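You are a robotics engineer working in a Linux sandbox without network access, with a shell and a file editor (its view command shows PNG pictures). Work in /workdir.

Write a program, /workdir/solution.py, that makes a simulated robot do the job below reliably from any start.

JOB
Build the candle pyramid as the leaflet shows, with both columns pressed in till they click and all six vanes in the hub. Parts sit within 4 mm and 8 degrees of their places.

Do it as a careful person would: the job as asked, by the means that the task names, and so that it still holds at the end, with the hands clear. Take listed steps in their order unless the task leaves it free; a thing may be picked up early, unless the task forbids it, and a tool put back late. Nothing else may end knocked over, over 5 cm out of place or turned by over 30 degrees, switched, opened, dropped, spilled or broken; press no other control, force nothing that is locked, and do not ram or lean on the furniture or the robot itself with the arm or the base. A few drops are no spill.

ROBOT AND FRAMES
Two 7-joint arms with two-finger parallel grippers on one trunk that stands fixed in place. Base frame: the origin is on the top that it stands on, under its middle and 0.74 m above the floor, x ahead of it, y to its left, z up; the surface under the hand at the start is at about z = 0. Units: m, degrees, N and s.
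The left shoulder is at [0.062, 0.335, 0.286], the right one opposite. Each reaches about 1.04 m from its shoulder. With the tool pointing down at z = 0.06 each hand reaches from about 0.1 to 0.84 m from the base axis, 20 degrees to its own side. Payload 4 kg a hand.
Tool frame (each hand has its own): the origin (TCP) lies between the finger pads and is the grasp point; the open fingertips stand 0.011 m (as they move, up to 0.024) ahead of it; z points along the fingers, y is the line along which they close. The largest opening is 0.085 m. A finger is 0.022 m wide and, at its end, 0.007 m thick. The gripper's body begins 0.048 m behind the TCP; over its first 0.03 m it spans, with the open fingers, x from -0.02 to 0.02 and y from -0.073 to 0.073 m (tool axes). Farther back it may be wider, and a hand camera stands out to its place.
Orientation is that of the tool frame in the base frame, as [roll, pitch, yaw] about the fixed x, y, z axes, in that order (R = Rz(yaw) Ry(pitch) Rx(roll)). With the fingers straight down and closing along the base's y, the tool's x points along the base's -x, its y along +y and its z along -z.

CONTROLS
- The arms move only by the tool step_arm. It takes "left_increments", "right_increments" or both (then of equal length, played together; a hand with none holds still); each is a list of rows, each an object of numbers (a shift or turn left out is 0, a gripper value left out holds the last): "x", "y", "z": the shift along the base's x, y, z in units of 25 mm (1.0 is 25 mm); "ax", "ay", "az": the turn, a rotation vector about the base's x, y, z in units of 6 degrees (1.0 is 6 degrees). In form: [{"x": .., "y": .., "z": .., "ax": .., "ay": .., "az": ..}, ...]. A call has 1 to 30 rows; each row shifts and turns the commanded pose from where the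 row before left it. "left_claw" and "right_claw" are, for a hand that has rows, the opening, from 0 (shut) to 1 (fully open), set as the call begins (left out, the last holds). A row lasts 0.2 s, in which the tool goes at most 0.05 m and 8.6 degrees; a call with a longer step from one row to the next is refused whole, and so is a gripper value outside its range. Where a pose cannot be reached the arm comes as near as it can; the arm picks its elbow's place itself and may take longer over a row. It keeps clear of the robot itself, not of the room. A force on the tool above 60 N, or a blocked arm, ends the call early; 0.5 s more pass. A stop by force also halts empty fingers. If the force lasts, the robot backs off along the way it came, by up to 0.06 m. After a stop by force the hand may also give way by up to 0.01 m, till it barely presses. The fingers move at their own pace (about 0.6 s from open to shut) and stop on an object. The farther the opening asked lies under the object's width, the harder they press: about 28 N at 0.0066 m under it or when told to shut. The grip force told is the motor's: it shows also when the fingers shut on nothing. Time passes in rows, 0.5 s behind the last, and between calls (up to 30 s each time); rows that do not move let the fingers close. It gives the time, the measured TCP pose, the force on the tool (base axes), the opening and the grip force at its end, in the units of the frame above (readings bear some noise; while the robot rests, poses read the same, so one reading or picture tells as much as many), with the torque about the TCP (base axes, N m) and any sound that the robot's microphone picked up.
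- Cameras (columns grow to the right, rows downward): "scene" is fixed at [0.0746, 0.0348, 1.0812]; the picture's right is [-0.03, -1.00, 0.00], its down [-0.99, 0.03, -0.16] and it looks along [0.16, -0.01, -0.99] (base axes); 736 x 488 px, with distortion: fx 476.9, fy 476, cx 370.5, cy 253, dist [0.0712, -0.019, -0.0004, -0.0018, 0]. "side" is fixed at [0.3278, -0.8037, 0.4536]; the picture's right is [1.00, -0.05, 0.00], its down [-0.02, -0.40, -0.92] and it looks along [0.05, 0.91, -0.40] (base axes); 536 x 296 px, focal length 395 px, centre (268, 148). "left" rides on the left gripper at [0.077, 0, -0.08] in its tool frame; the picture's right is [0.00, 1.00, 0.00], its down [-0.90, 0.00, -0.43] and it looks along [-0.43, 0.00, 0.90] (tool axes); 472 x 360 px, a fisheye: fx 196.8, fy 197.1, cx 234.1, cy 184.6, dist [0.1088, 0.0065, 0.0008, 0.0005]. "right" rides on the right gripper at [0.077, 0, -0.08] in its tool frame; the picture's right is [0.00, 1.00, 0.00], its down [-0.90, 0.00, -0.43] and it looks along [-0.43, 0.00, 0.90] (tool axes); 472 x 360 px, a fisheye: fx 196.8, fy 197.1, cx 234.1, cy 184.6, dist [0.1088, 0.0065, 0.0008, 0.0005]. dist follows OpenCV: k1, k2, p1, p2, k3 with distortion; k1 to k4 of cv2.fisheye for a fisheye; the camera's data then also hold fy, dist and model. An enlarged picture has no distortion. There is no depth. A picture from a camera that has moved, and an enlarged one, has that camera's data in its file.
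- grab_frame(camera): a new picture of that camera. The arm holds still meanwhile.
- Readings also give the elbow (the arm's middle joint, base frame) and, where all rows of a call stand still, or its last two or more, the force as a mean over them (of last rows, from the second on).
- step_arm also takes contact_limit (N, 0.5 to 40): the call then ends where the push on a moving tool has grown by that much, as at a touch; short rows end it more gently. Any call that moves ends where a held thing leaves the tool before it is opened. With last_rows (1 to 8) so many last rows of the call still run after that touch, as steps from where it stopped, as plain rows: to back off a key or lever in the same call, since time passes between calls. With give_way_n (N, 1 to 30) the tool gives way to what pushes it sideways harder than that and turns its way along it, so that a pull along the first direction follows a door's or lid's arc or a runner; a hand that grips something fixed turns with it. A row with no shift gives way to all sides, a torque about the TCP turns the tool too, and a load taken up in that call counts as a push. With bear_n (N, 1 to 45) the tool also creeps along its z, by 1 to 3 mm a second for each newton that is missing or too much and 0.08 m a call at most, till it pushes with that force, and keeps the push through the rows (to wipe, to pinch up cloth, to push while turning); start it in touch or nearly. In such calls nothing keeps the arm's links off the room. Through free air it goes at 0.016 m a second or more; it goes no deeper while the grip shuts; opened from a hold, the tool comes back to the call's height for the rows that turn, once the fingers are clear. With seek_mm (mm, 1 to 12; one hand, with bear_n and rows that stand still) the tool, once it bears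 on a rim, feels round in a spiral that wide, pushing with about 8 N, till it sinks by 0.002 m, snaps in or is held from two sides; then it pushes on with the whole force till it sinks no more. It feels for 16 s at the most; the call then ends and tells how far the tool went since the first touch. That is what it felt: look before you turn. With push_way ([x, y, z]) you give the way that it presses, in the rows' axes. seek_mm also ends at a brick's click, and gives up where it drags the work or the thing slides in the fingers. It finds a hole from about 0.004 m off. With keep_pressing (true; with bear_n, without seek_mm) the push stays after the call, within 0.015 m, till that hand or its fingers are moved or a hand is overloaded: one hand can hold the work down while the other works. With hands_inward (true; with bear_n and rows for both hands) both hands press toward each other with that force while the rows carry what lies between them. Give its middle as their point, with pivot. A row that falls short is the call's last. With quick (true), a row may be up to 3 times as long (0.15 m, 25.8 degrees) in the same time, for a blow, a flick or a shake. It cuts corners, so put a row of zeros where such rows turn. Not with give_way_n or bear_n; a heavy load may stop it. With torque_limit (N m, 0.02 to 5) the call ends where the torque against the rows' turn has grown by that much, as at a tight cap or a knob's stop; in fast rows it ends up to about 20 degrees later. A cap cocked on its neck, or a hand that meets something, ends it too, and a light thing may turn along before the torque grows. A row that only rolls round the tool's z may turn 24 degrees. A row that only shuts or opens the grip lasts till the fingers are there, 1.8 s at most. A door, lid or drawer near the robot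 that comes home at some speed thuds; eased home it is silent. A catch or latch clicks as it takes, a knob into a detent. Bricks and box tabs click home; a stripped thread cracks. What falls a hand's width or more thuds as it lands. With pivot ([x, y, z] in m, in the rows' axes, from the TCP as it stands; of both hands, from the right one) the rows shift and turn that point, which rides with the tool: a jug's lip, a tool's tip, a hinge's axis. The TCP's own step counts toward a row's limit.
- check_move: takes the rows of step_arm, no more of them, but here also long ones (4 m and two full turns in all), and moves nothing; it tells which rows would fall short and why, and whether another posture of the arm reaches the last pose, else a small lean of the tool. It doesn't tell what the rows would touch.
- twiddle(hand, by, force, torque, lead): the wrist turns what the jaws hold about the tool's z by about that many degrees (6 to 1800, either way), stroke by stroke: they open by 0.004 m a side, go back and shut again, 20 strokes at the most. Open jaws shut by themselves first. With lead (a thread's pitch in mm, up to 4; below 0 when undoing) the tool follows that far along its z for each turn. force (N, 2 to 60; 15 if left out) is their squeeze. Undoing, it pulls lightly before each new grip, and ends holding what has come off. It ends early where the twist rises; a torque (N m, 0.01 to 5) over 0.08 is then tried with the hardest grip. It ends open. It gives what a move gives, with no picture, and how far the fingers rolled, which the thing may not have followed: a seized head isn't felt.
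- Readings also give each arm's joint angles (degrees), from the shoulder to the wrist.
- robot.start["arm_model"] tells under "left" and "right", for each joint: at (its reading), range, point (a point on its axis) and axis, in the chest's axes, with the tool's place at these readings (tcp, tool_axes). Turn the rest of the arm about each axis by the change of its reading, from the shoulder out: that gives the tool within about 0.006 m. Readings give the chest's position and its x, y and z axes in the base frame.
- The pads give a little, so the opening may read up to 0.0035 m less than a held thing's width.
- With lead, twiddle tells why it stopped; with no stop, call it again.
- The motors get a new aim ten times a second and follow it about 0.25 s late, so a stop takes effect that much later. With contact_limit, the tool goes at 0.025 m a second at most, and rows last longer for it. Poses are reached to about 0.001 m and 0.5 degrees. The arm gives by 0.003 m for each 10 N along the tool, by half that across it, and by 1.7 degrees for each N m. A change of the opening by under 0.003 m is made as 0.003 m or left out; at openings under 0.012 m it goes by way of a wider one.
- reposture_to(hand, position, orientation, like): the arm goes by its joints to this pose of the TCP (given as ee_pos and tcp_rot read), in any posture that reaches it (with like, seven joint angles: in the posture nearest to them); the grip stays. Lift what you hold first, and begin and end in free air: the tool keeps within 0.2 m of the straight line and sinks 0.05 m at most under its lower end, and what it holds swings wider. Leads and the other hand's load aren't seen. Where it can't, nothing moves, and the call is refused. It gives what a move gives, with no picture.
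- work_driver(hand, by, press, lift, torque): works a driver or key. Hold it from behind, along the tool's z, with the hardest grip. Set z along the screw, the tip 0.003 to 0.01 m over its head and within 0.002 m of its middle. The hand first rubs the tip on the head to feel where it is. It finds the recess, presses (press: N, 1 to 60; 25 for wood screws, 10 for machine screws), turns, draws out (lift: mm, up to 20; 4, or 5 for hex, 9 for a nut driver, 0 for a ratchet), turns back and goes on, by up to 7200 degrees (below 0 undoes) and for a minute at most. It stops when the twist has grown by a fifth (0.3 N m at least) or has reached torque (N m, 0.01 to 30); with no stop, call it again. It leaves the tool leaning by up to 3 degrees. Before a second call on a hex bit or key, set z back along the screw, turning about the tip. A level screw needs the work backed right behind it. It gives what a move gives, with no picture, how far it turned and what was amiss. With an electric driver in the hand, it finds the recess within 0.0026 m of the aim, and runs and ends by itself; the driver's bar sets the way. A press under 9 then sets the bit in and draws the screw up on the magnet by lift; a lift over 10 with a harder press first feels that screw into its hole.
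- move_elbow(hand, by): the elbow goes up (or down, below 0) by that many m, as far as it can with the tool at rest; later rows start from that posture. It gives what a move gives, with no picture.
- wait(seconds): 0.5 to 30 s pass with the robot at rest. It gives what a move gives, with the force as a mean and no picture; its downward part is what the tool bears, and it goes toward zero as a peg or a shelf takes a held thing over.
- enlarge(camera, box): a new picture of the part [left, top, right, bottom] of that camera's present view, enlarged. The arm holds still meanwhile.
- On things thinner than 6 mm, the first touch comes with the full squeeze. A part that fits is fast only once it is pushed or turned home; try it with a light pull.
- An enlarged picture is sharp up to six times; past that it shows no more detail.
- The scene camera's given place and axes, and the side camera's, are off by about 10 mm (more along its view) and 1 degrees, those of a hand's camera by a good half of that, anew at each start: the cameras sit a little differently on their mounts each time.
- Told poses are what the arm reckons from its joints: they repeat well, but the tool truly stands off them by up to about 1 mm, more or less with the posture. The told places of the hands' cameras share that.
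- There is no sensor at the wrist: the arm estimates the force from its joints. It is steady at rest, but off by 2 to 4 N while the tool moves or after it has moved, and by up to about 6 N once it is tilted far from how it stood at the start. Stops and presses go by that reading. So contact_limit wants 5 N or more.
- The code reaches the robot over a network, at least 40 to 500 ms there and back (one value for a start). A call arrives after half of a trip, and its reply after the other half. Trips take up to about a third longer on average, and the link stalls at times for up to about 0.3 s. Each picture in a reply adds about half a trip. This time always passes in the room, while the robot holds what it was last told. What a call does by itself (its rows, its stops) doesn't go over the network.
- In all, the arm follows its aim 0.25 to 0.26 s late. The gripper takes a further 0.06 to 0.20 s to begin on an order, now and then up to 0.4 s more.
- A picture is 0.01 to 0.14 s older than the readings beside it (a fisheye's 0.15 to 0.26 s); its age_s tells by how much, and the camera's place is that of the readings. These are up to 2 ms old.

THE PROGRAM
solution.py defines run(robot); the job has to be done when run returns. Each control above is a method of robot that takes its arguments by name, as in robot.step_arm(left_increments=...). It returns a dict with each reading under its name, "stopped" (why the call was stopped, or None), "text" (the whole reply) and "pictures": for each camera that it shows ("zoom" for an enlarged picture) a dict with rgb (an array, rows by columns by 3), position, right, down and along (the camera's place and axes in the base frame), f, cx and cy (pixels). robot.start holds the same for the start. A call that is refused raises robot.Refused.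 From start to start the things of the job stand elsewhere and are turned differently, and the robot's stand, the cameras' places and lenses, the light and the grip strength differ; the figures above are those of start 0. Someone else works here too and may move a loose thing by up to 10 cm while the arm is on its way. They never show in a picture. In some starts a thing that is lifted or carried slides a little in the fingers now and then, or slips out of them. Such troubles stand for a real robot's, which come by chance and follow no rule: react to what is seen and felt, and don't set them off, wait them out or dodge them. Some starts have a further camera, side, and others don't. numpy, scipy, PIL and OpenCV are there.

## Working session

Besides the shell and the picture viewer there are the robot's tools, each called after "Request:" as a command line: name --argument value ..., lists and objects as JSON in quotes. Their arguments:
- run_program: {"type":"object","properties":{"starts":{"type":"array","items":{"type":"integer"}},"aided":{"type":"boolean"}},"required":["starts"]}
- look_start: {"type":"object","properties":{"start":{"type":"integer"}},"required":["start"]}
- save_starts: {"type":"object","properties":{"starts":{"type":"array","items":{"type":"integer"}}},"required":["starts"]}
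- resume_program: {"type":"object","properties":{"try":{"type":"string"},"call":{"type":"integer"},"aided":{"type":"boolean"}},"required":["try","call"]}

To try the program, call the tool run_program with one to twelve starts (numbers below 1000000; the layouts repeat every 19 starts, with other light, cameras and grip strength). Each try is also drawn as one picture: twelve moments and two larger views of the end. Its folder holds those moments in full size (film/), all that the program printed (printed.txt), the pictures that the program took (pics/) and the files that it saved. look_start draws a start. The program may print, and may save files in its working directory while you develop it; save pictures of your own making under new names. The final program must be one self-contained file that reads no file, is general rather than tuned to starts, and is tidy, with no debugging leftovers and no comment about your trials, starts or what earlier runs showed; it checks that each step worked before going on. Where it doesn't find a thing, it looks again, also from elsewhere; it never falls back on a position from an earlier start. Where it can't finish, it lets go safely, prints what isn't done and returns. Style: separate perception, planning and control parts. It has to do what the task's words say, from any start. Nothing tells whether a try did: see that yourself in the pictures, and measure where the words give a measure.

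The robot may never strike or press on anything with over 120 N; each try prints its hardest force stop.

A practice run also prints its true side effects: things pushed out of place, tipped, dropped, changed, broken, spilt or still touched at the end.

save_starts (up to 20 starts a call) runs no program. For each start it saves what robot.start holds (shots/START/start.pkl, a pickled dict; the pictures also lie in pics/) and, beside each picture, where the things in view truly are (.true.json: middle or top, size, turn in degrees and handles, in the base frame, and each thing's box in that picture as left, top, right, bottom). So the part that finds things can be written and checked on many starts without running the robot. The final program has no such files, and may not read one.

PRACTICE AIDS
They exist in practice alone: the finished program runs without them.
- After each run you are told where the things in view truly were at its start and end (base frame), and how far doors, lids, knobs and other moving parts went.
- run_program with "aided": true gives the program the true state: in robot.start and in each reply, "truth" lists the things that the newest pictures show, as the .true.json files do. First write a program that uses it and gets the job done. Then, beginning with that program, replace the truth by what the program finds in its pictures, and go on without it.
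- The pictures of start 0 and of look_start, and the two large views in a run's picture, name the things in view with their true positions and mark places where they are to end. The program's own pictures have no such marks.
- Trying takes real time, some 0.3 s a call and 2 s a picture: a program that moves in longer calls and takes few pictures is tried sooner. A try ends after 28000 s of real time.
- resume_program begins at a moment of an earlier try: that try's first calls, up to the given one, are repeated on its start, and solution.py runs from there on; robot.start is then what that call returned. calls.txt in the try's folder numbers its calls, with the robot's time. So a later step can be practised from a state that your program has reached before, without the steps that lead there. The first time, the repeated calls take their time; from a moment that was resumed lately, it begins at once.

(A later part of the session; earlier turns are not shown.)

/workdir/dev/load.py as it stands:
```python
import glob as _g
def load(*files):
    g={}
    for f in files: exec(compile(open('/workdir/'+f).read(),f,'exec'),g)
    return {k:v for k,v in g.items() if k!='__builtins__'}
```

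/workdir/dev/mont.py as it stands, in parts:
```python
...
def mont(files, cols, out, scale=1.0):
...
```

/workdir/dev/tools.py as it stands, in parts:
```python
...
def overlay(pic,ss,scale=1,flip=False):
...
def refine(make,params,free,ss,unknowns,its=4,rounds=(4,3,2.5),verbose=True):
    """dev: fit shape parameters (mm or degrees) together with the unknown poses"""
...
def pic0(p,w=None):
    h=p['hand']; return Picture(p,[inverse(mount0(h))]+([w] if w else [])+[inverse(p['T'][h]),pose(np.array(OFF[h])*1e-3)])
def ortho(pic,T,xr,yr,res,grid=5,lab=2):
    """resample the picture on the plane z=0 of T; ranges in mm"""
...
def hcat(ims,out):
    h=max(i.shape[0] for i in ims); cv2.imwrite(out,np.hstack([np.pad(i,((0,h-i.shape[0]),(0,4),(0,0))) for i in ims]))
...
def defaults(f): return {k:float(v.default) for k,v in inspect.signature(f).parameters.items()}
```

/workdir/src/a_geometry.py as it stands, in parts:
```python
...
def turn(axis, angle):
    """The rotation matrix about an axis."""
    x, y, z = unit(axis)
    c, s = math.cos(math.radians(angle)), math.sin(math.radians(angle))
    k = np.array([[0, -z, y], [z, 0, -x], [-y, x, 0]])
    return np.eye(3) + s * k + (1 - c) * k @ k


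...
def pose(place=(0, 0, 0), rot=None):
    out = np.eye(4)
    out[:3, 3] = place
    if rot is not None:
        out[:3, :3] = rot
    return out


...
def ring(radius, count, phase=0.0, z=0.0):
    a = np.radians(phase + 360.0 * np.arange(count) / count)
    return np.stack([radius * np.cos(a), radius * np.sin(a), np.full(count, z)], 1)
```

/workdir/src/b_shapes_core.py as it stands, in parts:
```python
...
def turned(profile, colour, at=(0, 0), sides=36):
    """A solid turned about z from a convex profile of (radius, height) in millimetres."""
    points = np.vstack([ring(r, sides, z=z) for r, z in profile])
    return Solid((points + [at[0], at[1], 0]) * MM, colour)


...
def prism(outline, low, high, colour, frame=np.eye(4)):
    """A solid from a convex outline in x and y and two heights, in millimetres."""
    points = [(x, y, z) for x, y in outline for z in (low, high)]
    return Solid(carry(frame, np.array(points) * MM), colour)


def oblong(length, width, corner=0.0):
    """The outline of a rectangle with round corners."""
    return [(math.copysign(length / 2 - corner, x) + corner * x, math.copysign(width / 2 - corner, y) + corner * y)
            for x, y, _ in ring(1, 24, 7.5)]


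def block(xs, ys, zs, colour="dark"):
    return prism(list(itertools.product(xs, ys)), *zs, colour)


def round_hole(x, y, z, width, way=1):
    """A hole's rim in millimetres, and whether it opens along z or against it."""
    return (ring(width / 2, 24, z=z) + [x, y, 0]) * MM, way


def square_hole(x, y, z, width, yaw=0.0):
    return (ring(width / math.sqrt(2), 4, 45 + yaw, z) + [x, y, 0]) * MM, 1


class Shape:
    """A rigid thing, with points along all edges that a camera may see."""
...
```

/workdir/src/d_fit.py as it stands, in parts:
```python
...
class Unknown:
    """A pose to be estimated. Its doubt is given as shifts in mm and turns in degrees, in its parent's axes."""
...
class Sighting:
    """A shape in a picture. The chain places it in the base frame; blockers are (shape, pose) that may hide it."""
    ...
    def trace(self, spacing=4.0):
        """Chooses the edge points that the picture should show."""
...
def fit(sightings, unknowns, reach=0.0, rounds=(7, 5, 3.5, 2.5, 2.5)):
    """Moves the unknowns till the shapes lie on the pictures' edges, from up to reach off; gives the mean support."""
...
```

```bash
cd /workdir && cat dev/c1.py dev/v5.py dev/mont.py dev/e4.py; cat dev/c2.py; cat shots/0/pics/*scene*.true.json | head -c 3000; ls shots/0 shots/0/pics
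```

```text
from load import load
globals().update(load('src/a_geometry.py','src/b_shapes_core.py','src/d_fit.py','dev/tools.py'))
L=[p for p in pickle.load(open('/workdir/runs/005_start0/log.pkl','rb')) if p['name']=='base']
def base(R=90,h=16,cx=64,ch=7.5,ux=45,uy=55,fr=14,fh=1.5,cr=9.5,ci=15,ct=29,br=9,bt=21,bi=7):
    so=[turned([(R,0),(R,h)],'wood',sides=72),turned([(br,h),(br,bt)],'brass')]
    ho=[round_hole(0,0,bt,bi)]+[round_hole(s*cx,0,h,ch) for s in(1,-1)]
    for a in(1,-1):
        for b in(1,-1):
            so+=[turned([(fr,h),(fr,h+fh)],'brass',(a*ux,b*uy)),turned([(cr,h+fh),(cr,ct)],'brass',(a*ux,b*uy))]
            ho.append(round_hole(a*ux,b*uy,ct,ci))
    return Shape('base',so,ho)
import inspect
def defaults(f): return {k:float(v.default) for k,v in inspect.signature(f).parameters.items()}
if __name__=='__main__':
  for mode in ('cam','ee'):
    P=defaults(base); sh=base(**P)
    mounts={h:Unknown(inverse(MOUNT),8,1) for h in HANDS}
    B=Unknown(pose([.332,.002,0],turn(Z,-89)),[1,1,.3],[.05,.05,2])
    wob=[Unknown(np.eye(4),0.5,0.06) for p in L]
    pics=[Picture(p,[mounts[p['hand']],w,inverse(camT(p)@inverse(MOUNT) if mode=='cam' else p['T'][p['hand']])]) for p,w in zip(L,wob)]
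    ss=[Sighting(p,sh,[B]) for p in pics]; U=[B,*mounts.values(),*wob]
    t=time.time(); print(fit(ss,U,0.02),time.time()-t); print(fit(ss,U,0.005))
    refine(base,P,list(P),ss,U,its=4,rounds=(8,5))
    refine(base,P,list(P),ss,U,its=3)
    for h in HANDS: print(h,dd(MOUNT,inverse(mounts[h].value)),np.sqrt(np.diag(mounts[h].spread))*[1e3,1e3,1e3,57,57,57])
    print(B.value[:3,3]*1e3); W=np.array([dd(np.eye(4),w.value) for w in wob]); print('wobble rms',W.std(0))
    Ww=np.array([(-np.array(inverse(p.chain[2])[:3,:3]@w[:3])) for p,w in zip(pics,W)]); print(Ww.T.round(2))
  mont([overlay(pics[i],ss,1.5) for i in (1,9)],2,'/workdir/view/a.png')
from load import load
globals().update(load('src/a_geometry.py','src/b_shapes_core.py','src/d_fit.py','dev/tools.py'))
L=pickle.load(open('/workdir/runs/006_start0/log.pkl','rb'))
W=[Unknown(np.eye(4),0.3,0.04) for p in L]
P=[pic0(p,w) for p,w in zip(L,W)]
def vane(sw=8,sh=8,sb=4,sl=32,pw=7.6,pl=11,x0=25,w0=7.2,x1=80,w1=20,x2=88,w2=12,th=1.6,pitch=30,bz=4,rise=0):
    return Shape('vane',[block((-sb,sl),(-sw/2,sw/2),(0,sh),'wood'),block((-pw/2,pw/2),(-pw/2,pw/2),(-pl,0),'wood'),
       prism([(x,s*w) for x,w in((x0,w0),(x1,w1),(x2,w2)) for s in(1,-1)],-th/2,th/2,'wood',pose([0,0,bz*MM],turn(Y,-rise)@turn(X,pitch)))])
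pr=defaults(vane); sh=vane(**pr)
def search(idx,c,yaws):
    best=None
    for yaw in yaws:
      for roll in(-25,-38):
        R=turn(Z,yaw)@turn(Y,6)@turn(X,roll); T=pose(np.array(c)-R@[0.042,0,0.003],R)
        u=Unknown(T,8,15); ss=[Sighting(P[i],sh,[u]) for i in idx]; fit(ss,[u],0.015); s=fit(ss,[u],0.004,(10,7,5,3))
        if best is None or s>best[0]: best=(s,u,ss)
    print(idx,best[0],Rotation.from_matrix(best[1].value[:3,:3]).as_euler('xyz',degrees=True)); return best[1:]
u1,s1=search([4,5,6,7],[.201,.16,.007],[-102]); u2,s2=search([0,2],[.322,.165,.007],range(20,50,8)); u3,s3=search([3],[.48,.16,.007],range(-120,-59,10))
ss=s1+s2; U=[u1,u2]+W[:8]
refine(vane,pr,list(pr),ss,U,its=5,rounds=(8,5)); sh=refine(vane,pr,list(pr),ss,U,its=5)
for u in(u1,u2): print(Rotation.from_matrix(u.value[:3,:3]).as_euler('xyz',degrees=True),u.value[:3,3],[carry(u.value,s.corners)[:,2].min()*1e3 for s in sh.solids])
print((sh.corners.max(0)-sh.corners.min(0))*1e3)
mont([overlay(P[i],ss,1,True) for i in(0,2,5,6)],4,'../view/a.png',0.8)
def hub(R=27.6,h=22,hr=18,hw=9): return Shape('hub',[turned([(R,0),(R,h)],'red',sides=48)],[square_hole(x,y,h,hw,60*k) for k,(x,y,_) in enumerate(ring(hr,6))])
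def bar(l=152,w=24,h=10,c=6,hx=64,hw=7,mw=8): return Shape('bar',[prism(oblong(l,w,c),0,h,'wood')],[round_hole(0,0,h,mw),round_hole(hx,0,h,hw),round_hole(-hx,0,h,hw)])
def rack(l=190,w=70,h=16,c=6,hx=70,hy=18,hw=9): return Shape('rack',[prism(oblong(l,w,c),0,h,'brown')],[square_hole(a*hx,b*hy,h,hw) for a in(-1,0,1) for b in(-1,1)])
out=[]
for f,idx,T in((hub,[9,11],pose([.135,-.126,0],turn(Z,92))),(bar,[13,14],pose([.484,.008,0],turn(Z,-94))),(rack,[12],pose([.34,.245,0],turn(Z,0)))):
    pr=defaults(f); sh=f(**pr); u=Unknown(T,[5,5,.3],[.05,.05,5]); ss=[Sighting(P[i],sh,[u]) for i in idx]; U=[u]+[W[i] for i in idx]
    fit(ss,U,0.02); refine(f,pr,list(pr),ss,U,its=6,rounds=(9,6)); refine(f,pr,list(pr),ss,U,its=4); print(u.value[:3,3],heading(u.value[:3,0]))
    out+=[overlay(P[i],ss,1,True) for i in idx[-1:]]
out.append(ortho(P[16],pose([.38,-.22,.019]),(-110,110),(-130,130),0.5,10,2))
hcat(out,'../view/b.png')
import sys, cv2, numpy as np
def mont(files, cols, out, scale=1.0):
    ims=[cv2.imread(f) if isinstance(f,str) else f for f in files]
    ims=[cv2.resize(i,None,fx=scale,fy=scale,interpolation=cv2.INTER_AREA if scale<1 else cv2.INTER_CUBIC) for i in ims]
    h=max(i.shape[0] for i in ims); w=max(i.shape[1] for i in ims)
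    rows=(len(ims)+cols-1)//cols
    M=np.zeros((rows*h,cols*w,3),np.uint8)
    for k,i in enumerate(ims):
        r,c=divmod(k,cols); M[r*h:r*h+i.shape[0],c*w:c*w+i.shape[1]]=i
    cv2.imwrite(out,M)
if __name__=='__main__':
    mont(sys.argv[4:],int(sys.argv[2]),sys.argv[1],float(sys.argv[3]))
def run(robot):
    t0=time.time()
    e=E(robot); e.verbose=False
    tr=robot.start['truth']; tr=tr['things'] if isinstance(tr,dict) else tr
    B=np.array([t['centre'] for t in tr if 'base' in t['name']][0]); yb=B[1]
    moves=[]
    def ik(h,T):
        sw=np.arange(-40,41,10.); q,el=e.k[h].postures(T,sw)
        if q is None: return None
        sl=e.k[h].slack(q); c=np.abs(sw)[None]*0.5+np.maximum(0,25-sl)*3+1e4*(sl<2)+100*(np.abs(q[...,2])>90)+100*(np.abs(q[...,4])>90)
        i=np.unravel_index(c.argmin(),c.shape)
        return q[i] if c[i]<1e4 else None
    e.ik=ik
    def go(h,T):
        a=(np.array(e.last[h+'_joint angles']),e.T(h),e.last['t']); r=e.go(h,T,still=1)
        moves.append((h,*a,np.array(e.last[h+'_joint angles']),e.T(h),e.last['t']))
    def tiles(h,name):
        for x in (90,228):
            for y in (0,115): e.box(h,[x,y,x+150,y+130],name)
    for h,s in (('left',1),('right',-1)):
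        T=e.T(h); go(h,pose([min(T[0,3],0.45),T[1,3],0.38],T[:3,:3]))
    for h,s in (('left',1),('right',-1)) if e.T('left')[1,3]<yb+0.24 else (('right',-1),('left',1)):
        e.rep(h,pose([0.38,yb+s*0.24,0.38],toolrot(180-s*10)))
    for h in HANDS: tiles(h,'A')
    for h,s in (('left',1),('right',-1)):
        go(h,pose([0.30,yb+s*0.17,0.38],toolrot(s*90)))
    for h in HANDS: tiles(h,'B')
    e.box('scene',None,'scene') if 0 else None
    for h,s in (('left',1),('right',-1)):
        o='right' if s==1 else 'left'
        if s==1: go(o,pose([0.36,yb-0.33,0.36],toolrot(-90)))
        go(h,e.viewpose(B,s*100,50,0.38)); e.zoom(h,B,0.11,'C')
        go(h,e.viewpose(B,s*10,80,0.36)); e.zoom(h,B,0.11,'C')
        if s==1: go(h,pose([0.36,yb+0.33,0.36],toolrot(90)))
    e.dump(); pickle.dump((moves,robot.start['arm_model']),open('moves.pkl','wb')); print('real',t0,time.time()-t0)
from c1 import *
for mode,fs in (('cam',1),('ee',1),('ee',1.01),('ee',0.99),('cam',1.01)):
    P=dict(R=90,h=16,cx=64,ch=8.6,ux=45,uy=53.62,fr=15,fh=2,cr=10,ci=15.6,ct=29,br=10,bt=22,bi=9.2); sh=base(**P)
    mounts={h:Unknown(inverse(MOUNT),8,1) for h in HANDS}
    off={h:Unknown(np.eye(4),0.8,0.001) for h in HANDS}
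    B=Unknown(pose([.332,.002,0],turn(Z,-89)),[1,1,.3],[.05,.05,2])
    wob=[Unknown(np.eye(4),0.5,0.06) for p in L]
    pics=[Picture({**p,'f':p['f']*fs},[mounts[p['hand']],w,inverse(camT(p)@inverse(MOUNT) if mode=='cam' else p['T'][p['hand']]),off[p['hand']]]) for p,w in zip(L,wob)]
    ss=[Sighting(p,sh,[B]) for p in pics]; U=[B,*mounts.values(),*off.values(),*wob]
    fit(ss,U,0.02); fit(ss,U,0.005)
    if fs==1 and mode=='ee': refine(base,P,list(P)[1:],ss,U,its=3)
    print(mode,fs)
    for h in HANDS: print(h,dd(MOUNT,inverse(mounts[h].value)),off[h].value[:3,3]*1e3)
    print(B.value[:3,3]*1e3); W=np.array([dd(np.eye(4),w.value) for w in wob]); print('wobble rms',W.std(0))
{"time_s": 0.0, "things": [{"name": "round pyramid base", "centre": [0.332, 0.002, 0.015], "size": [0.18, 0.18, 0.029], "yaw": -89.0, "tilt": 0, "foot_top_z": [0.0, 0.029], "box": [341, 178, 420, 256]}, {"name": "red column knob", "centre": [0.159, -0.2, 0.009], "size": [0.019, 0.019, 0.017], "yaw": 133.0, "tilt": 0, "foot_top_z": [0.0, 0.017], "box": [469, 286, 478, 295]}, {"name": "red column knob", "centre": [0.101, -0.243, 0.009], "size": [0.019, 0.019, 0.017], "yaw": 70.0, "tilt": 0, "foot_top_z": [0.0, 0.017], "box": [490, 312, 499, 320]}, {"name": "white turntable", "centre": [0.57, -0.209, 0.095], "size": [0.076, 0.075, 0.19], "yaw": -176.0, "tilt": 0, "foot_top_z": [0.0, 0.19], "box": [452, 74, 487, 129]}, {"name": "small toadstool", "centre": [0.509, -0.014, 0.018], "size": [0.021, 0.021, 0.035], "yaw": -162.0, "tilt": 0, "foot_top_z": [0.0, 0.035], "box": [380, 135, 389, 146]}, {"name": "small fir tree", "centre": [0.218, -0.131, 0.027], "size": [0.021, 0.021, 0.053], "yaw": -27.0, "tilt": 0, "foot_top_z": [0.0, 0.053], "box": [437, 260, 447, 269]}, {"name": "small fir tree", "centre":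 [0.204, -0.3, 0.027], "size": [0.021, 0.021, 0.053], "yaw": -117.0, "tilt": 0, "foot_top_z": [0.0, 0.053], "box": [513, 264, 525, 273]}, {"name": "red candle", "centre": [0.379, -0.257, 0.034], "size": [0.014, 0.014, 0.06], "yaw": -91.0, "tilt": 0, "foot_top_z": [0.004, 0.064], "box": [490, 184, 502, 196]}, {"name": "red candle", "centre": [0.378, -0.312, 0.034], "size": [0.014, 0.014, 0.06], "yaw": -91.0, "tilt": 0, "foot_top_z": [0.004, 0.064], "box": [514, 184, 528, 196]}, {"name": "red candle", "centre": [0.439, -0.258, 0.034], "size": [0.014, 0.014, 0.06], "yaw": -91.0, "tilt": 0, "foot_top_z": [0.004, 0.064], "box": [489, 158, 500, 171]}, {"name": "red candle", "centre": [0.438, -0.313, 0.034], "size": [0.014, 0.014, 0.06], "yaw": -91.0, "tilt": 0, "foot_top_z": [0.004, 0.064], "box": [514, 158, 526, 171]}, {"name": "cross bar", "centre": [0.484, 0.008, 0.005], "size": [0.152, 0.024, 0.01], "yaw": -94.0, "tilt": 0, "foot_top_z": [0.0, 0.01], "box": [343, 147, 408, 161]}, {"name": "red vane hub", "centre": [0.135, -0.126, 0.011], "size": [0.056, 0.055, 0.022], "yaw": 92.0, "tilt": 0, "foot_top_z": [0.0, 0.022], "box": [428, 289, 455, 315]}, {"name": "wooden vane", "centre": [0.423, 0.416, 0.006], "size": [0.092, 0.035, 0.028], "yaw": 151.0, "tilt": 32, "foot_top_z": [-0.023, 0.035], "box": [186, 164, 209, 204]}, {"name": "wooden vane", "centre": [0.16, 0.268, 0.006], "size": [0.092, 0.035, 0.028], "yaw": 5.0, "tilt": 32, "foot_top_z": [-0.023, 0.035], "box": [251, 275, 270, 317]}, {"name": "wooden vane", "centre": [0.201, 0.16, 0.007], "size": [0.092, 0.035, 0.028], "yaw": -102.0, "tilt": 39, "foot_top_z": [-0.022, 0.036], "box": [290, 269, 333, 287]}]}shots/0:
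pics
start.pkl

shots/0/pics:
000_left.json
000_left.png
000_left.true.json
000_right.json
000_right.png
000_right.true.json
000_scene.json
000_scene.png
000_scene.true.json
000_side.json
000_side.png
000_side.true.json
```

View /workdir/start0/pics/000_scene.png

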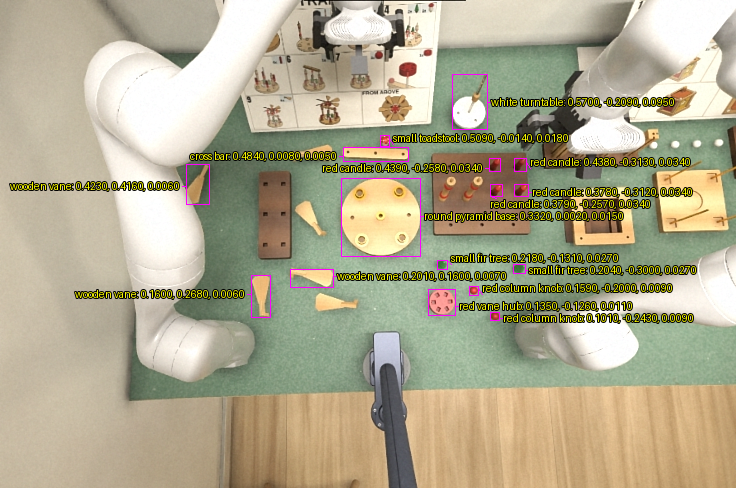

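View /workdir/view/m1.png

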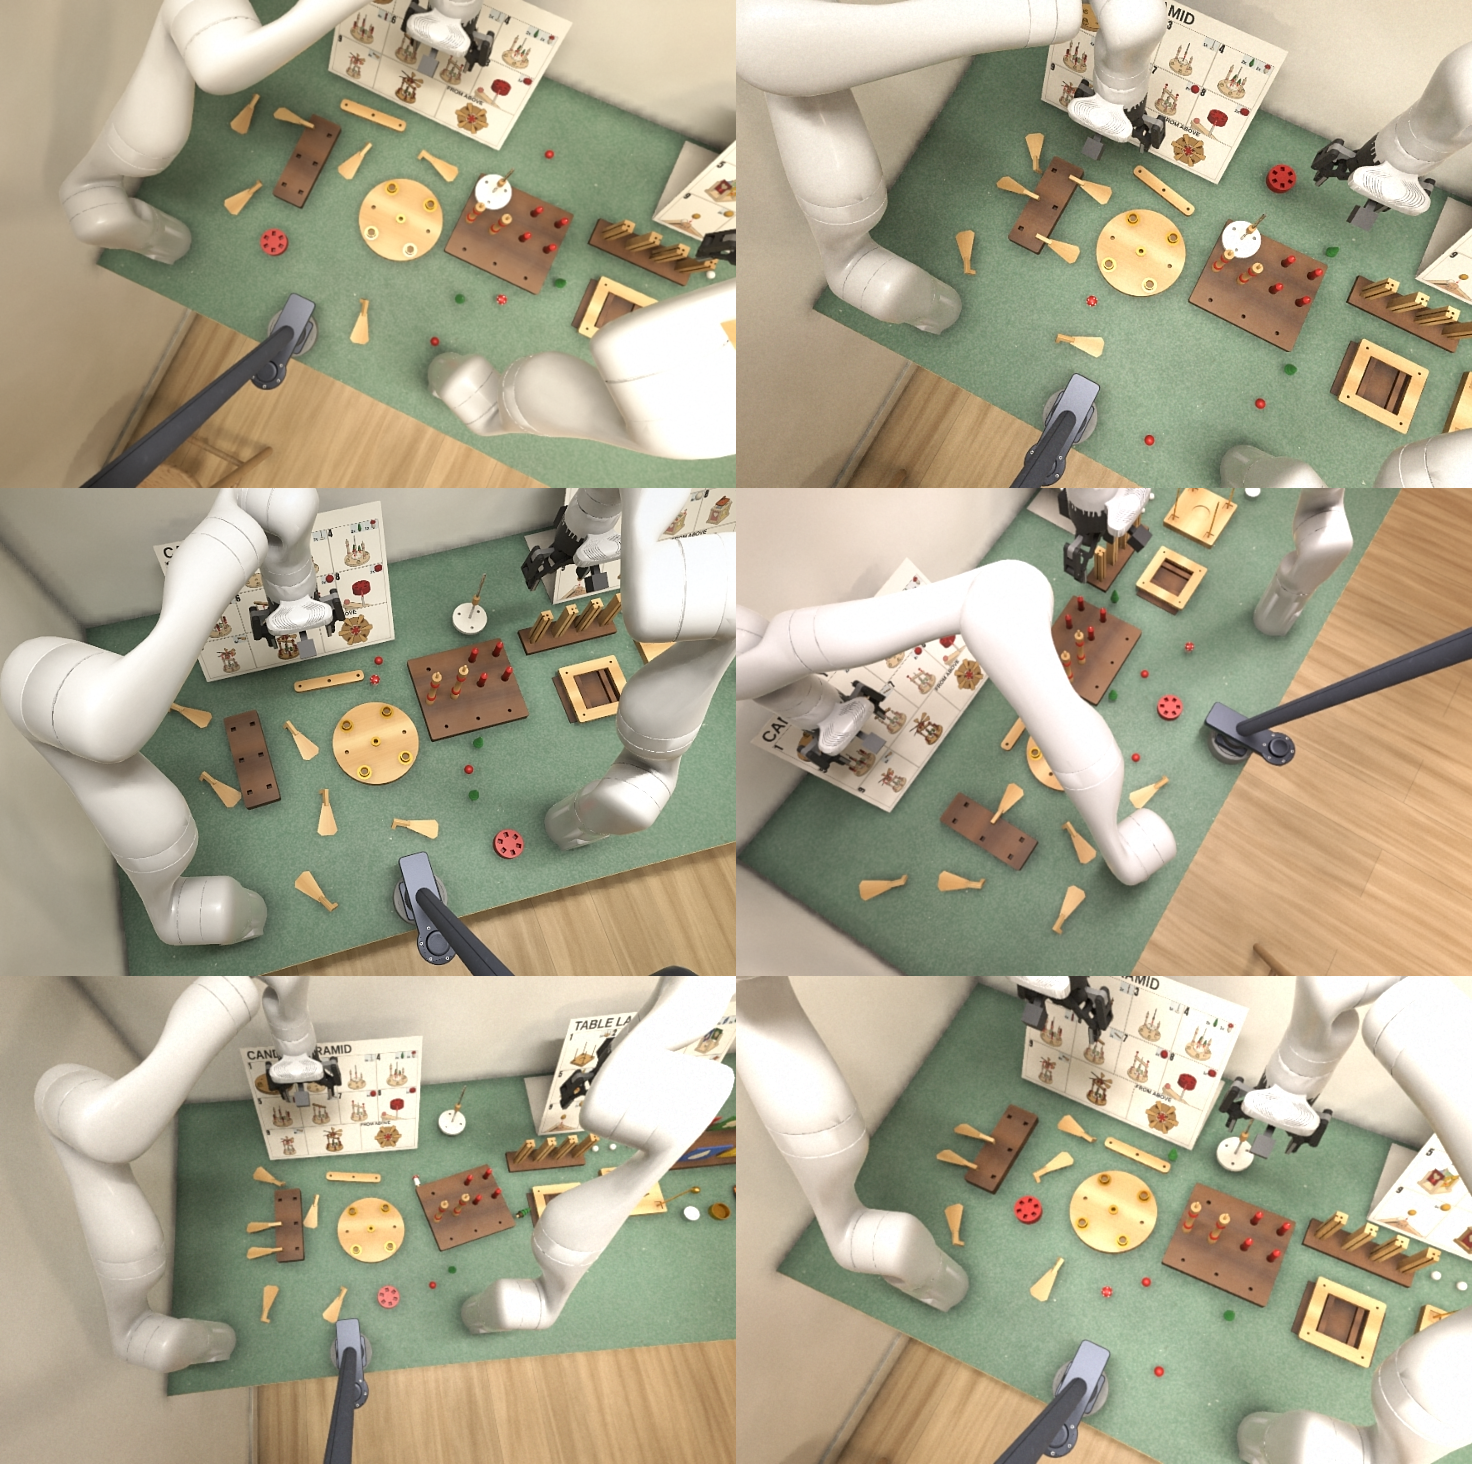

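```bash
cd /workdir/dev && cat > s1.py <<'EOF'
import json,glob,collections,pickle
S=collections.defaultdict(set)
for f in glob.glob('/workdir/shots/*/pics/*.true.json'):
    for t in json.load(open(f))['things']: S[t['name']].add(tuple(t['size']))
for k,v in S.items(): print(k,sorted(v))
for r in ('006_start0','007_start0'):
    L=pickle.load(open(f'/workdir/runs/{r}/log.pkl','rb'))
    print(r,[(i,p['name'],p['hand'][0]) for i,p in enumerate(L)])
EOF
python3 s1.py; cat e2.py | head -40
```

```text
round pyramid base [(0.18, 0.18, 0.029)]
red column knob [(0.019, 0.019, 0.017)]
white turntable [(0.076, 0.075, 0.19)]
small toadstool [(0.021, 0.021, 0.035)]
small fir tree [(0.021, 0.021, 0.053)]
red candle [(0.014, 0.014, 0.06)]
cross bar [(0.152, 0.024, 0.01)]
red vane hub [(0.056, 0.055, 0.022)]
wooden vane [(0.092, 0.035, 0.028)]
006_start0 [(0, 'vane3', 'l'), (1, 'vane3', 'l'), (2, 'vane3', 'l'), (3, 'vane4', 'l'), (4, 'vane1', 'l'), (5, 'vane1', 'l'), (6, 'vane1', 'l'), (7, 'vane1', 'l'), (8, 'tree', 'l'), (9, 'hub', 'l'), (10, 'knob', 'l'), (11, 'hub', 'l'), (12, 'rack', 'l'), (13, 'bar', 'l'), (14, 'bar', 'l'), (15, 'toad', 'l'), (16, 'holder', 'l'), (17, 'holder', 'l'), (18, 'column', 'l'), (19, 'candle', 'l'), (20, 'turntable', 'l'), (21, 'grip180_40', 'l'), (22, 'arm180', 'l'), (23, 'grip-90_85', 'l'), (24, 'grip-90_10', 'l'), (25, 'arm-90', 'l'), (26, 'pads', 'l')]
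007_start0 [(0, 'column', 'l'), (1, 'column_own', 'r'), (2, 'candle', 'l'), (3, 'candle_own', 'r'), (4, 'turntable', 'l'), (5, 'turntable_own', 'r'), (6, 'turntable_under', 'l'), (7, 'toad', 'l'), (8, 'toad_own', 'r'), (9, 'tree', 'r'), (10, 'tree_own', 'l'), (11, 'tree_under', 'r'), (12, 'knob', 'r'), (13, 'knob_own', 'l'), (14, 'knob_under', 'r'), (15, 'hub', 'r'), (16, 'hub_own', 'l'), (17, 'hub_under', 'r')]
def run(robot):
    e=E(robot); e.verbose=False
    V1=[0.201,0.16,0.007]; V2=[0.16,0.268,0.006]; V3=[0.325,0.165,0.007]; V4=[0.48,0.16,0.007]
    e.rep('right',pose([0.35,-0.4,0.33],toolrot(180)))
    for yaw,el in ((180,75),(150,35),(100,30),(90,70)):
        e.look('left',V3,yaw,el,0.2,0.06,'vane3')
    e.zoom('left',V4,0.06,'vane4'); e.zoom('left',V1,0.06,'vane1')
    e.look('left',V1,60,30,0.2,0.06,'vane1')
    e.look('left',V1,10,35,0.2,0.06,'vane1')
    e.look('left',V1,20,80,0.2,0.06,'vane1')
    e.look('left',[0.218,-0.131,0.027],60,22,0.2,0.035,'tree')
    e.zoom('left',[0.135,-0.126,0.011],0.04,'hub'); e.zoom('left',[0.159,-0.2,0.009],0.02,'knob')
    e.look('left',[0.135,-0.126,0.011],60,80,0.2,0.04,'hub')
    e.look('left',[0.33,0.26,0.01],100,70,0.3,0.12,'rack')
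    e.look('left',[0.484,0.008,0.005],120,75,0.22,0.085,'bar')
    e.look('left',[0.484,0.008,0.005],160,35,0.24,0.085,'bar')
    e.zoom('left',[0.509,-0.014,0.018],0.025,'toad')
    e.look('left',[0.38,-0.22,0.02],120,75,0.36,0.15,'holder')
    e.look('left',[0.38,-0.22,0.02],140,35,0.36,0.15,'holder')
    e.zoom('left',[0.38,-0.17,0.08],0.09,'column'); e.zoom('left',[0.41,-0.28,0.04],0.06,'candle')
    e.zoom('left',[0.57,-0.209,0.095],0.11,'turntable')
    e.look('left',[0.57,-0.209,0.02],140,72,0.34,0.06,'turntable')
    # the right gripper, seen level
    e.trans('left',e.viewpose([0.35,-0.25,0.3],90,0,0.42))
    for yaw in (180,-90):
        e.trans('right',pose([0.35,-0.25,0.25],toolrot(yaw)))
        for w in (0.085,0.01) if yaw==-90 else (0.04,):
            e.claw('right',w)
            e.zoom('left',[0.35,-0.25,0.33],0.125,'grip%d_%d'%(yaw,w*1000))
        e.zoom('left',[0.35,-0.25,0.42],0.23,'arm%d'%yaw)
    e.zoom('left',[0.35,-0.25,0.26],0.045,'pads')
    e.dump()
```

View /workdir/start0/pics/000_side.png

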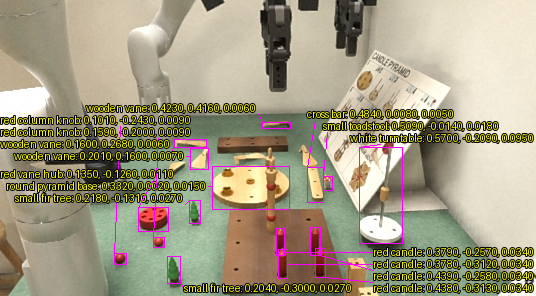

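```bash
cd /workdir/dev && cat > v6.py <<'EOF'
from load import load
globals().update(load('src/a_geometry.py','src/b_shapes_core.py','src/d_fit.py','dev/tools.py'))
L=pickle.load(open('/workdir/runs/006_start0/log.pkl','rb'))
L7=pickle.load(open('/workdir/runs/007_start0/log.pkl','rb'))
W=[Unknown(np.eye(4),0.3,0.04) for p in L]
P=[pic0(p,w) for p,w in zip(L,W)]
ims=[ortho(P[16],pose([.38,-.22,.019]),(-110,110),(-130,130),0.5,10,2),ortho(P[12],pose([.34,.245,.017]),(-120,120),(-60,60),0.5,10,2),ortho(P[20],pose([.57,-.209,.027]),(-50,50),(-50,50),0.25,5,2)]
hcat(ims,'../view/a.png')
hcat([cv2.resize(L7[i]['rgb'][::-1,::-1,::-1],None,fx=1.3,fy=1.3) for i in (4,6)]+[L[22]['rgb'][::-1,::-1,::-1]],'../view/b.png')
EOF
python3 v6.py
```

```text
(no output)
```

View /workdir/view/a.png

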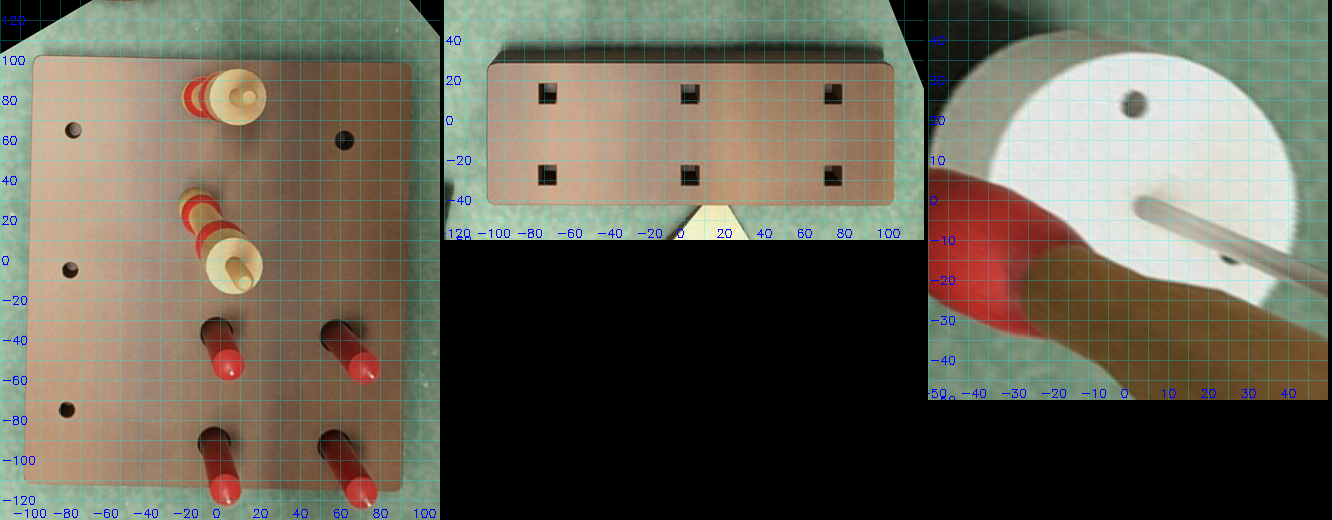

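View /workdir/view/b.png

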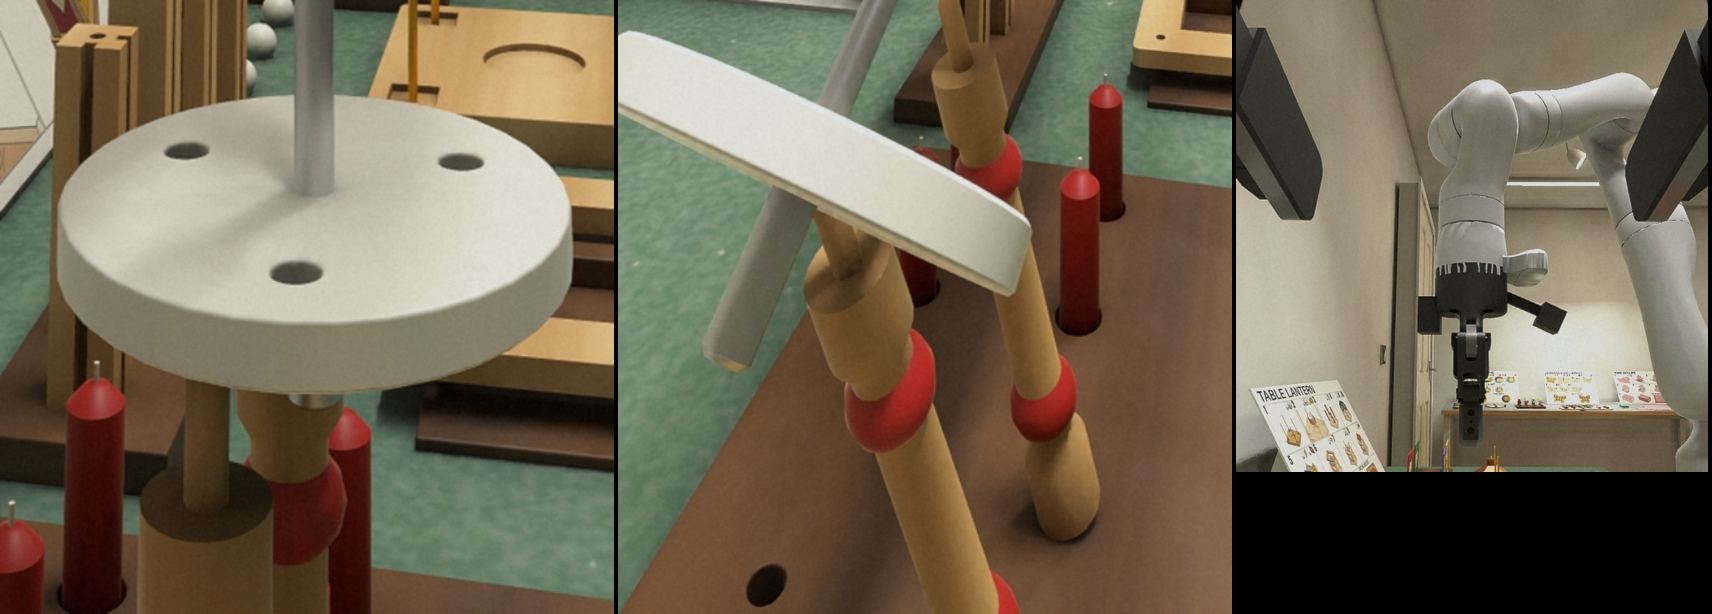

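```bash
cd /workdir/dev && cat > v7.py <<'EOF'
from load import load
globals().update(load('src/a_geometry.py','src/b_shapes_core.py','src/d_fit.py','dev/tools.py'))
L=pickle.load(open('/workdir/runs/006_start0/log.pkl','rb'))
L7=pickle.load(open('/workdir/runs/007_start0/log.pkl','rb'))
L8=pickle.load(open('/workdir/runs/008_start0/log.pkl','rb'))
print([(i,p['name'],p['hand'][0]) for i,p in enumerate(L8)])
def pics(ps):
    W=[Unknown(np.eye(4),0.3,0.04) for p in ps]; return [pic0(p,w) for p,w in zip(ps,W)],W
def holder(l=188,w=215,h=19,c=4,fx=-74,fy=70,tx=63,ty=67,hw=7.5): return Shape('holder',[prism(oblong(l,w,c),0,h,'brown')],[round_hole(fx,s*fy,h,hw) for s in(-1,0,1)]+[round_hole(tx,ty,h,hw)])
def rack(l=204,w=70,h=17,c=4,hx=71,hy=20,hw=9): return Shape('rack',[prism(oblong(l,w,c),0,h,'brown')],[square_hole(a*hx,b*hy,h,hw) for a in(-1,0,1) for b in(-1,1)])
def tt(R=38,lo=22,hi=32,hr=25,hw=7,s0=86,s1=112,sr=7): return Shape('tt',[turned([(2.3,0),(3,.7),(3,189.3),(2.3,190)],'grey',sides=24),turned([(R,lo),(R,hi)],'white',sides=48),turned([(sr,s0),(sr,s1)],'wood')],[round_hole(x,y,hi,hw) for x,y,_ in ring(hr,3)])
def leaf(w=360,l=290): return Shape('leaf',[block((0,2),(-w/2,w/2),(0,l),'white')],spacing=.002)
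out=[]
for f,ps,T,sh_,tw in((holder,[L[16],L[17]]+L8[:16],pose([.38,-.226,0],turn(Z,-1)),[5,5,.1],[.02,.02,5]),(rack,[L[12]]+L8[:16],pose([.342,.238,0],turn(Z,0)),[5,5,.1],[.02,.02,5]),(tt,[L[20],L[21]]+L8[:16],pose([.57,-.209,0],turn(Z,-30)),[2,2,.1],[.3,.3,30]),(leaf,L8[:16],pose([.54,.08,0],turn(Y,30)),[20,20,.1],[.02,5,5])):
    P,W=pics(ps); pr=defaults(f); sh=f(**pr); u=Unknown(T,sh_,tw); ss=[Sighting(p,sh,[u]) for p in P]; ss=[s for s in ss if s.trace()>40]; U=[u]+W
    fit(ss,U,0.03 if f is leaf else 0.008); refine(f,pr,list(pr),ss,U,its=10 if f is leaf else 5,rounds=(14,9) if f is leaf else (9,6)); refine(f,pr,list(pr),ss,U,its=4); print(u.value[:3,3],Rotation.from_matrix(u.value[:3,:3]).as_euler('xyz',degrees=True),[round(s.support,2) for s in ss])
    ss.sort(key=lambda s:-len(s.points))
    out+=[overlay(s.picture,ss,1,True) for s in ss[:(3 if f is leaf else 2 if f is tt else 1)]]
mont(out,4,'../view/a.png',0.8)
EOF
python3 v7.py
```

```text
[(0, 'A', 'l'), (1, 'A', 'l'), (2, 'A', 'l'), (3, 'A', 'l'), (4, 'A', 'r'), (5, 'A', 'r'), (6, 'A', 'r'), (7, 'A', 'r'), (8, 'B', 'l'), (9, 'B', 'l'), (10, 'B', 'l'), (11, 'B', 'l'), (12, 'B', 'r'), (13, 'B', 'r'), (14, 'B', 'r'), (15, 'B', 'r'), (16, 'C', 'l'), (17, 'C', 'l'), (18, 'C', 'r'), (19, 'C', 'r')]
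holder support 0.94 l=190.02(0.14) w=215.01(0.17) h=17.43(0.14) c=4.01(0.44) fx=-74.16(0.10) fy=70.11(0.14) tx=61.97(0.22) ty=68.14(0.25) hw=7.87(0.12)
holder support 0.94 l=190.02(0.15) w=214.97(0.17) h=17.42(0.14) c=4.11(0.42) fx=-74.15(0.10) fy=70.11(0.14) tx=62.00(0.25) ty=68.10(0.28) hw=7.85(0.12)
[ 0.38  -0.228  0.   ] [-0.001 -0.006 -1.24 ] [0.92, 0.94, 0.97, 0.99, 0.96, 0.88, 0.98, 0.95, 0.97, 0.98, 0.89, 0.93, 0.97, 0.98]
rack support 0.91 l=200.21(0.22) w=69.60(0.11) h=21.38(0.23) c=3.87(0.43) hx=70.17(0.11) hy=20.03(0.08) hw=9.58(0.09)
rack support 0.90 l=200.50(0.22) w=69.58(0.12) h=21.11(0.23) c=3.78(0.44) hx=70.23(0.11) hy=20.04(0.09) hw=9.51(0.10)
[0.342 0.24  0.   ] [-0.001 -0.003 -0.089] [0.87, 0.89, 0.8, 0.99, 0.97, 0.94, 0.93, 0.94, 0.83, 0.98, 1.0]
tt support 0.74 R=38.30(0.08) lo=21.36(0.31) hi=29.01(0.30) hr=24.96(0.19) hw=5.05(0.26) s0=89.66(0.33) s1=109.71(0.32) sr=6.99(0.09)
tt support 0.75 R=38.18(0.08) lo=21.11(0.30) hi=29.10(0.29) hr=24.93(0.20) hw=4.95(0.27) s0=89.66(0.34) s1=109.55(0.33) sr=7.00(0.09)
[ 0.57 -0.21 -0.  ] [ -0.004  -0.094 -26.314] [0.78, 0.98, 0.76, 0.77, 0.01, 0.76, 0.76]
leaf support 0.69 w=364.48(0.24) l=290.00(1.00)
leaf support 0.75 w=363.37(0.27) l=290.00(1.00)
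[0.553 0.057 0.   ] [-0.043 27.131  1.575] [0.83, 0.54, 0.87, 0.67, 0.74, 0.7]
```

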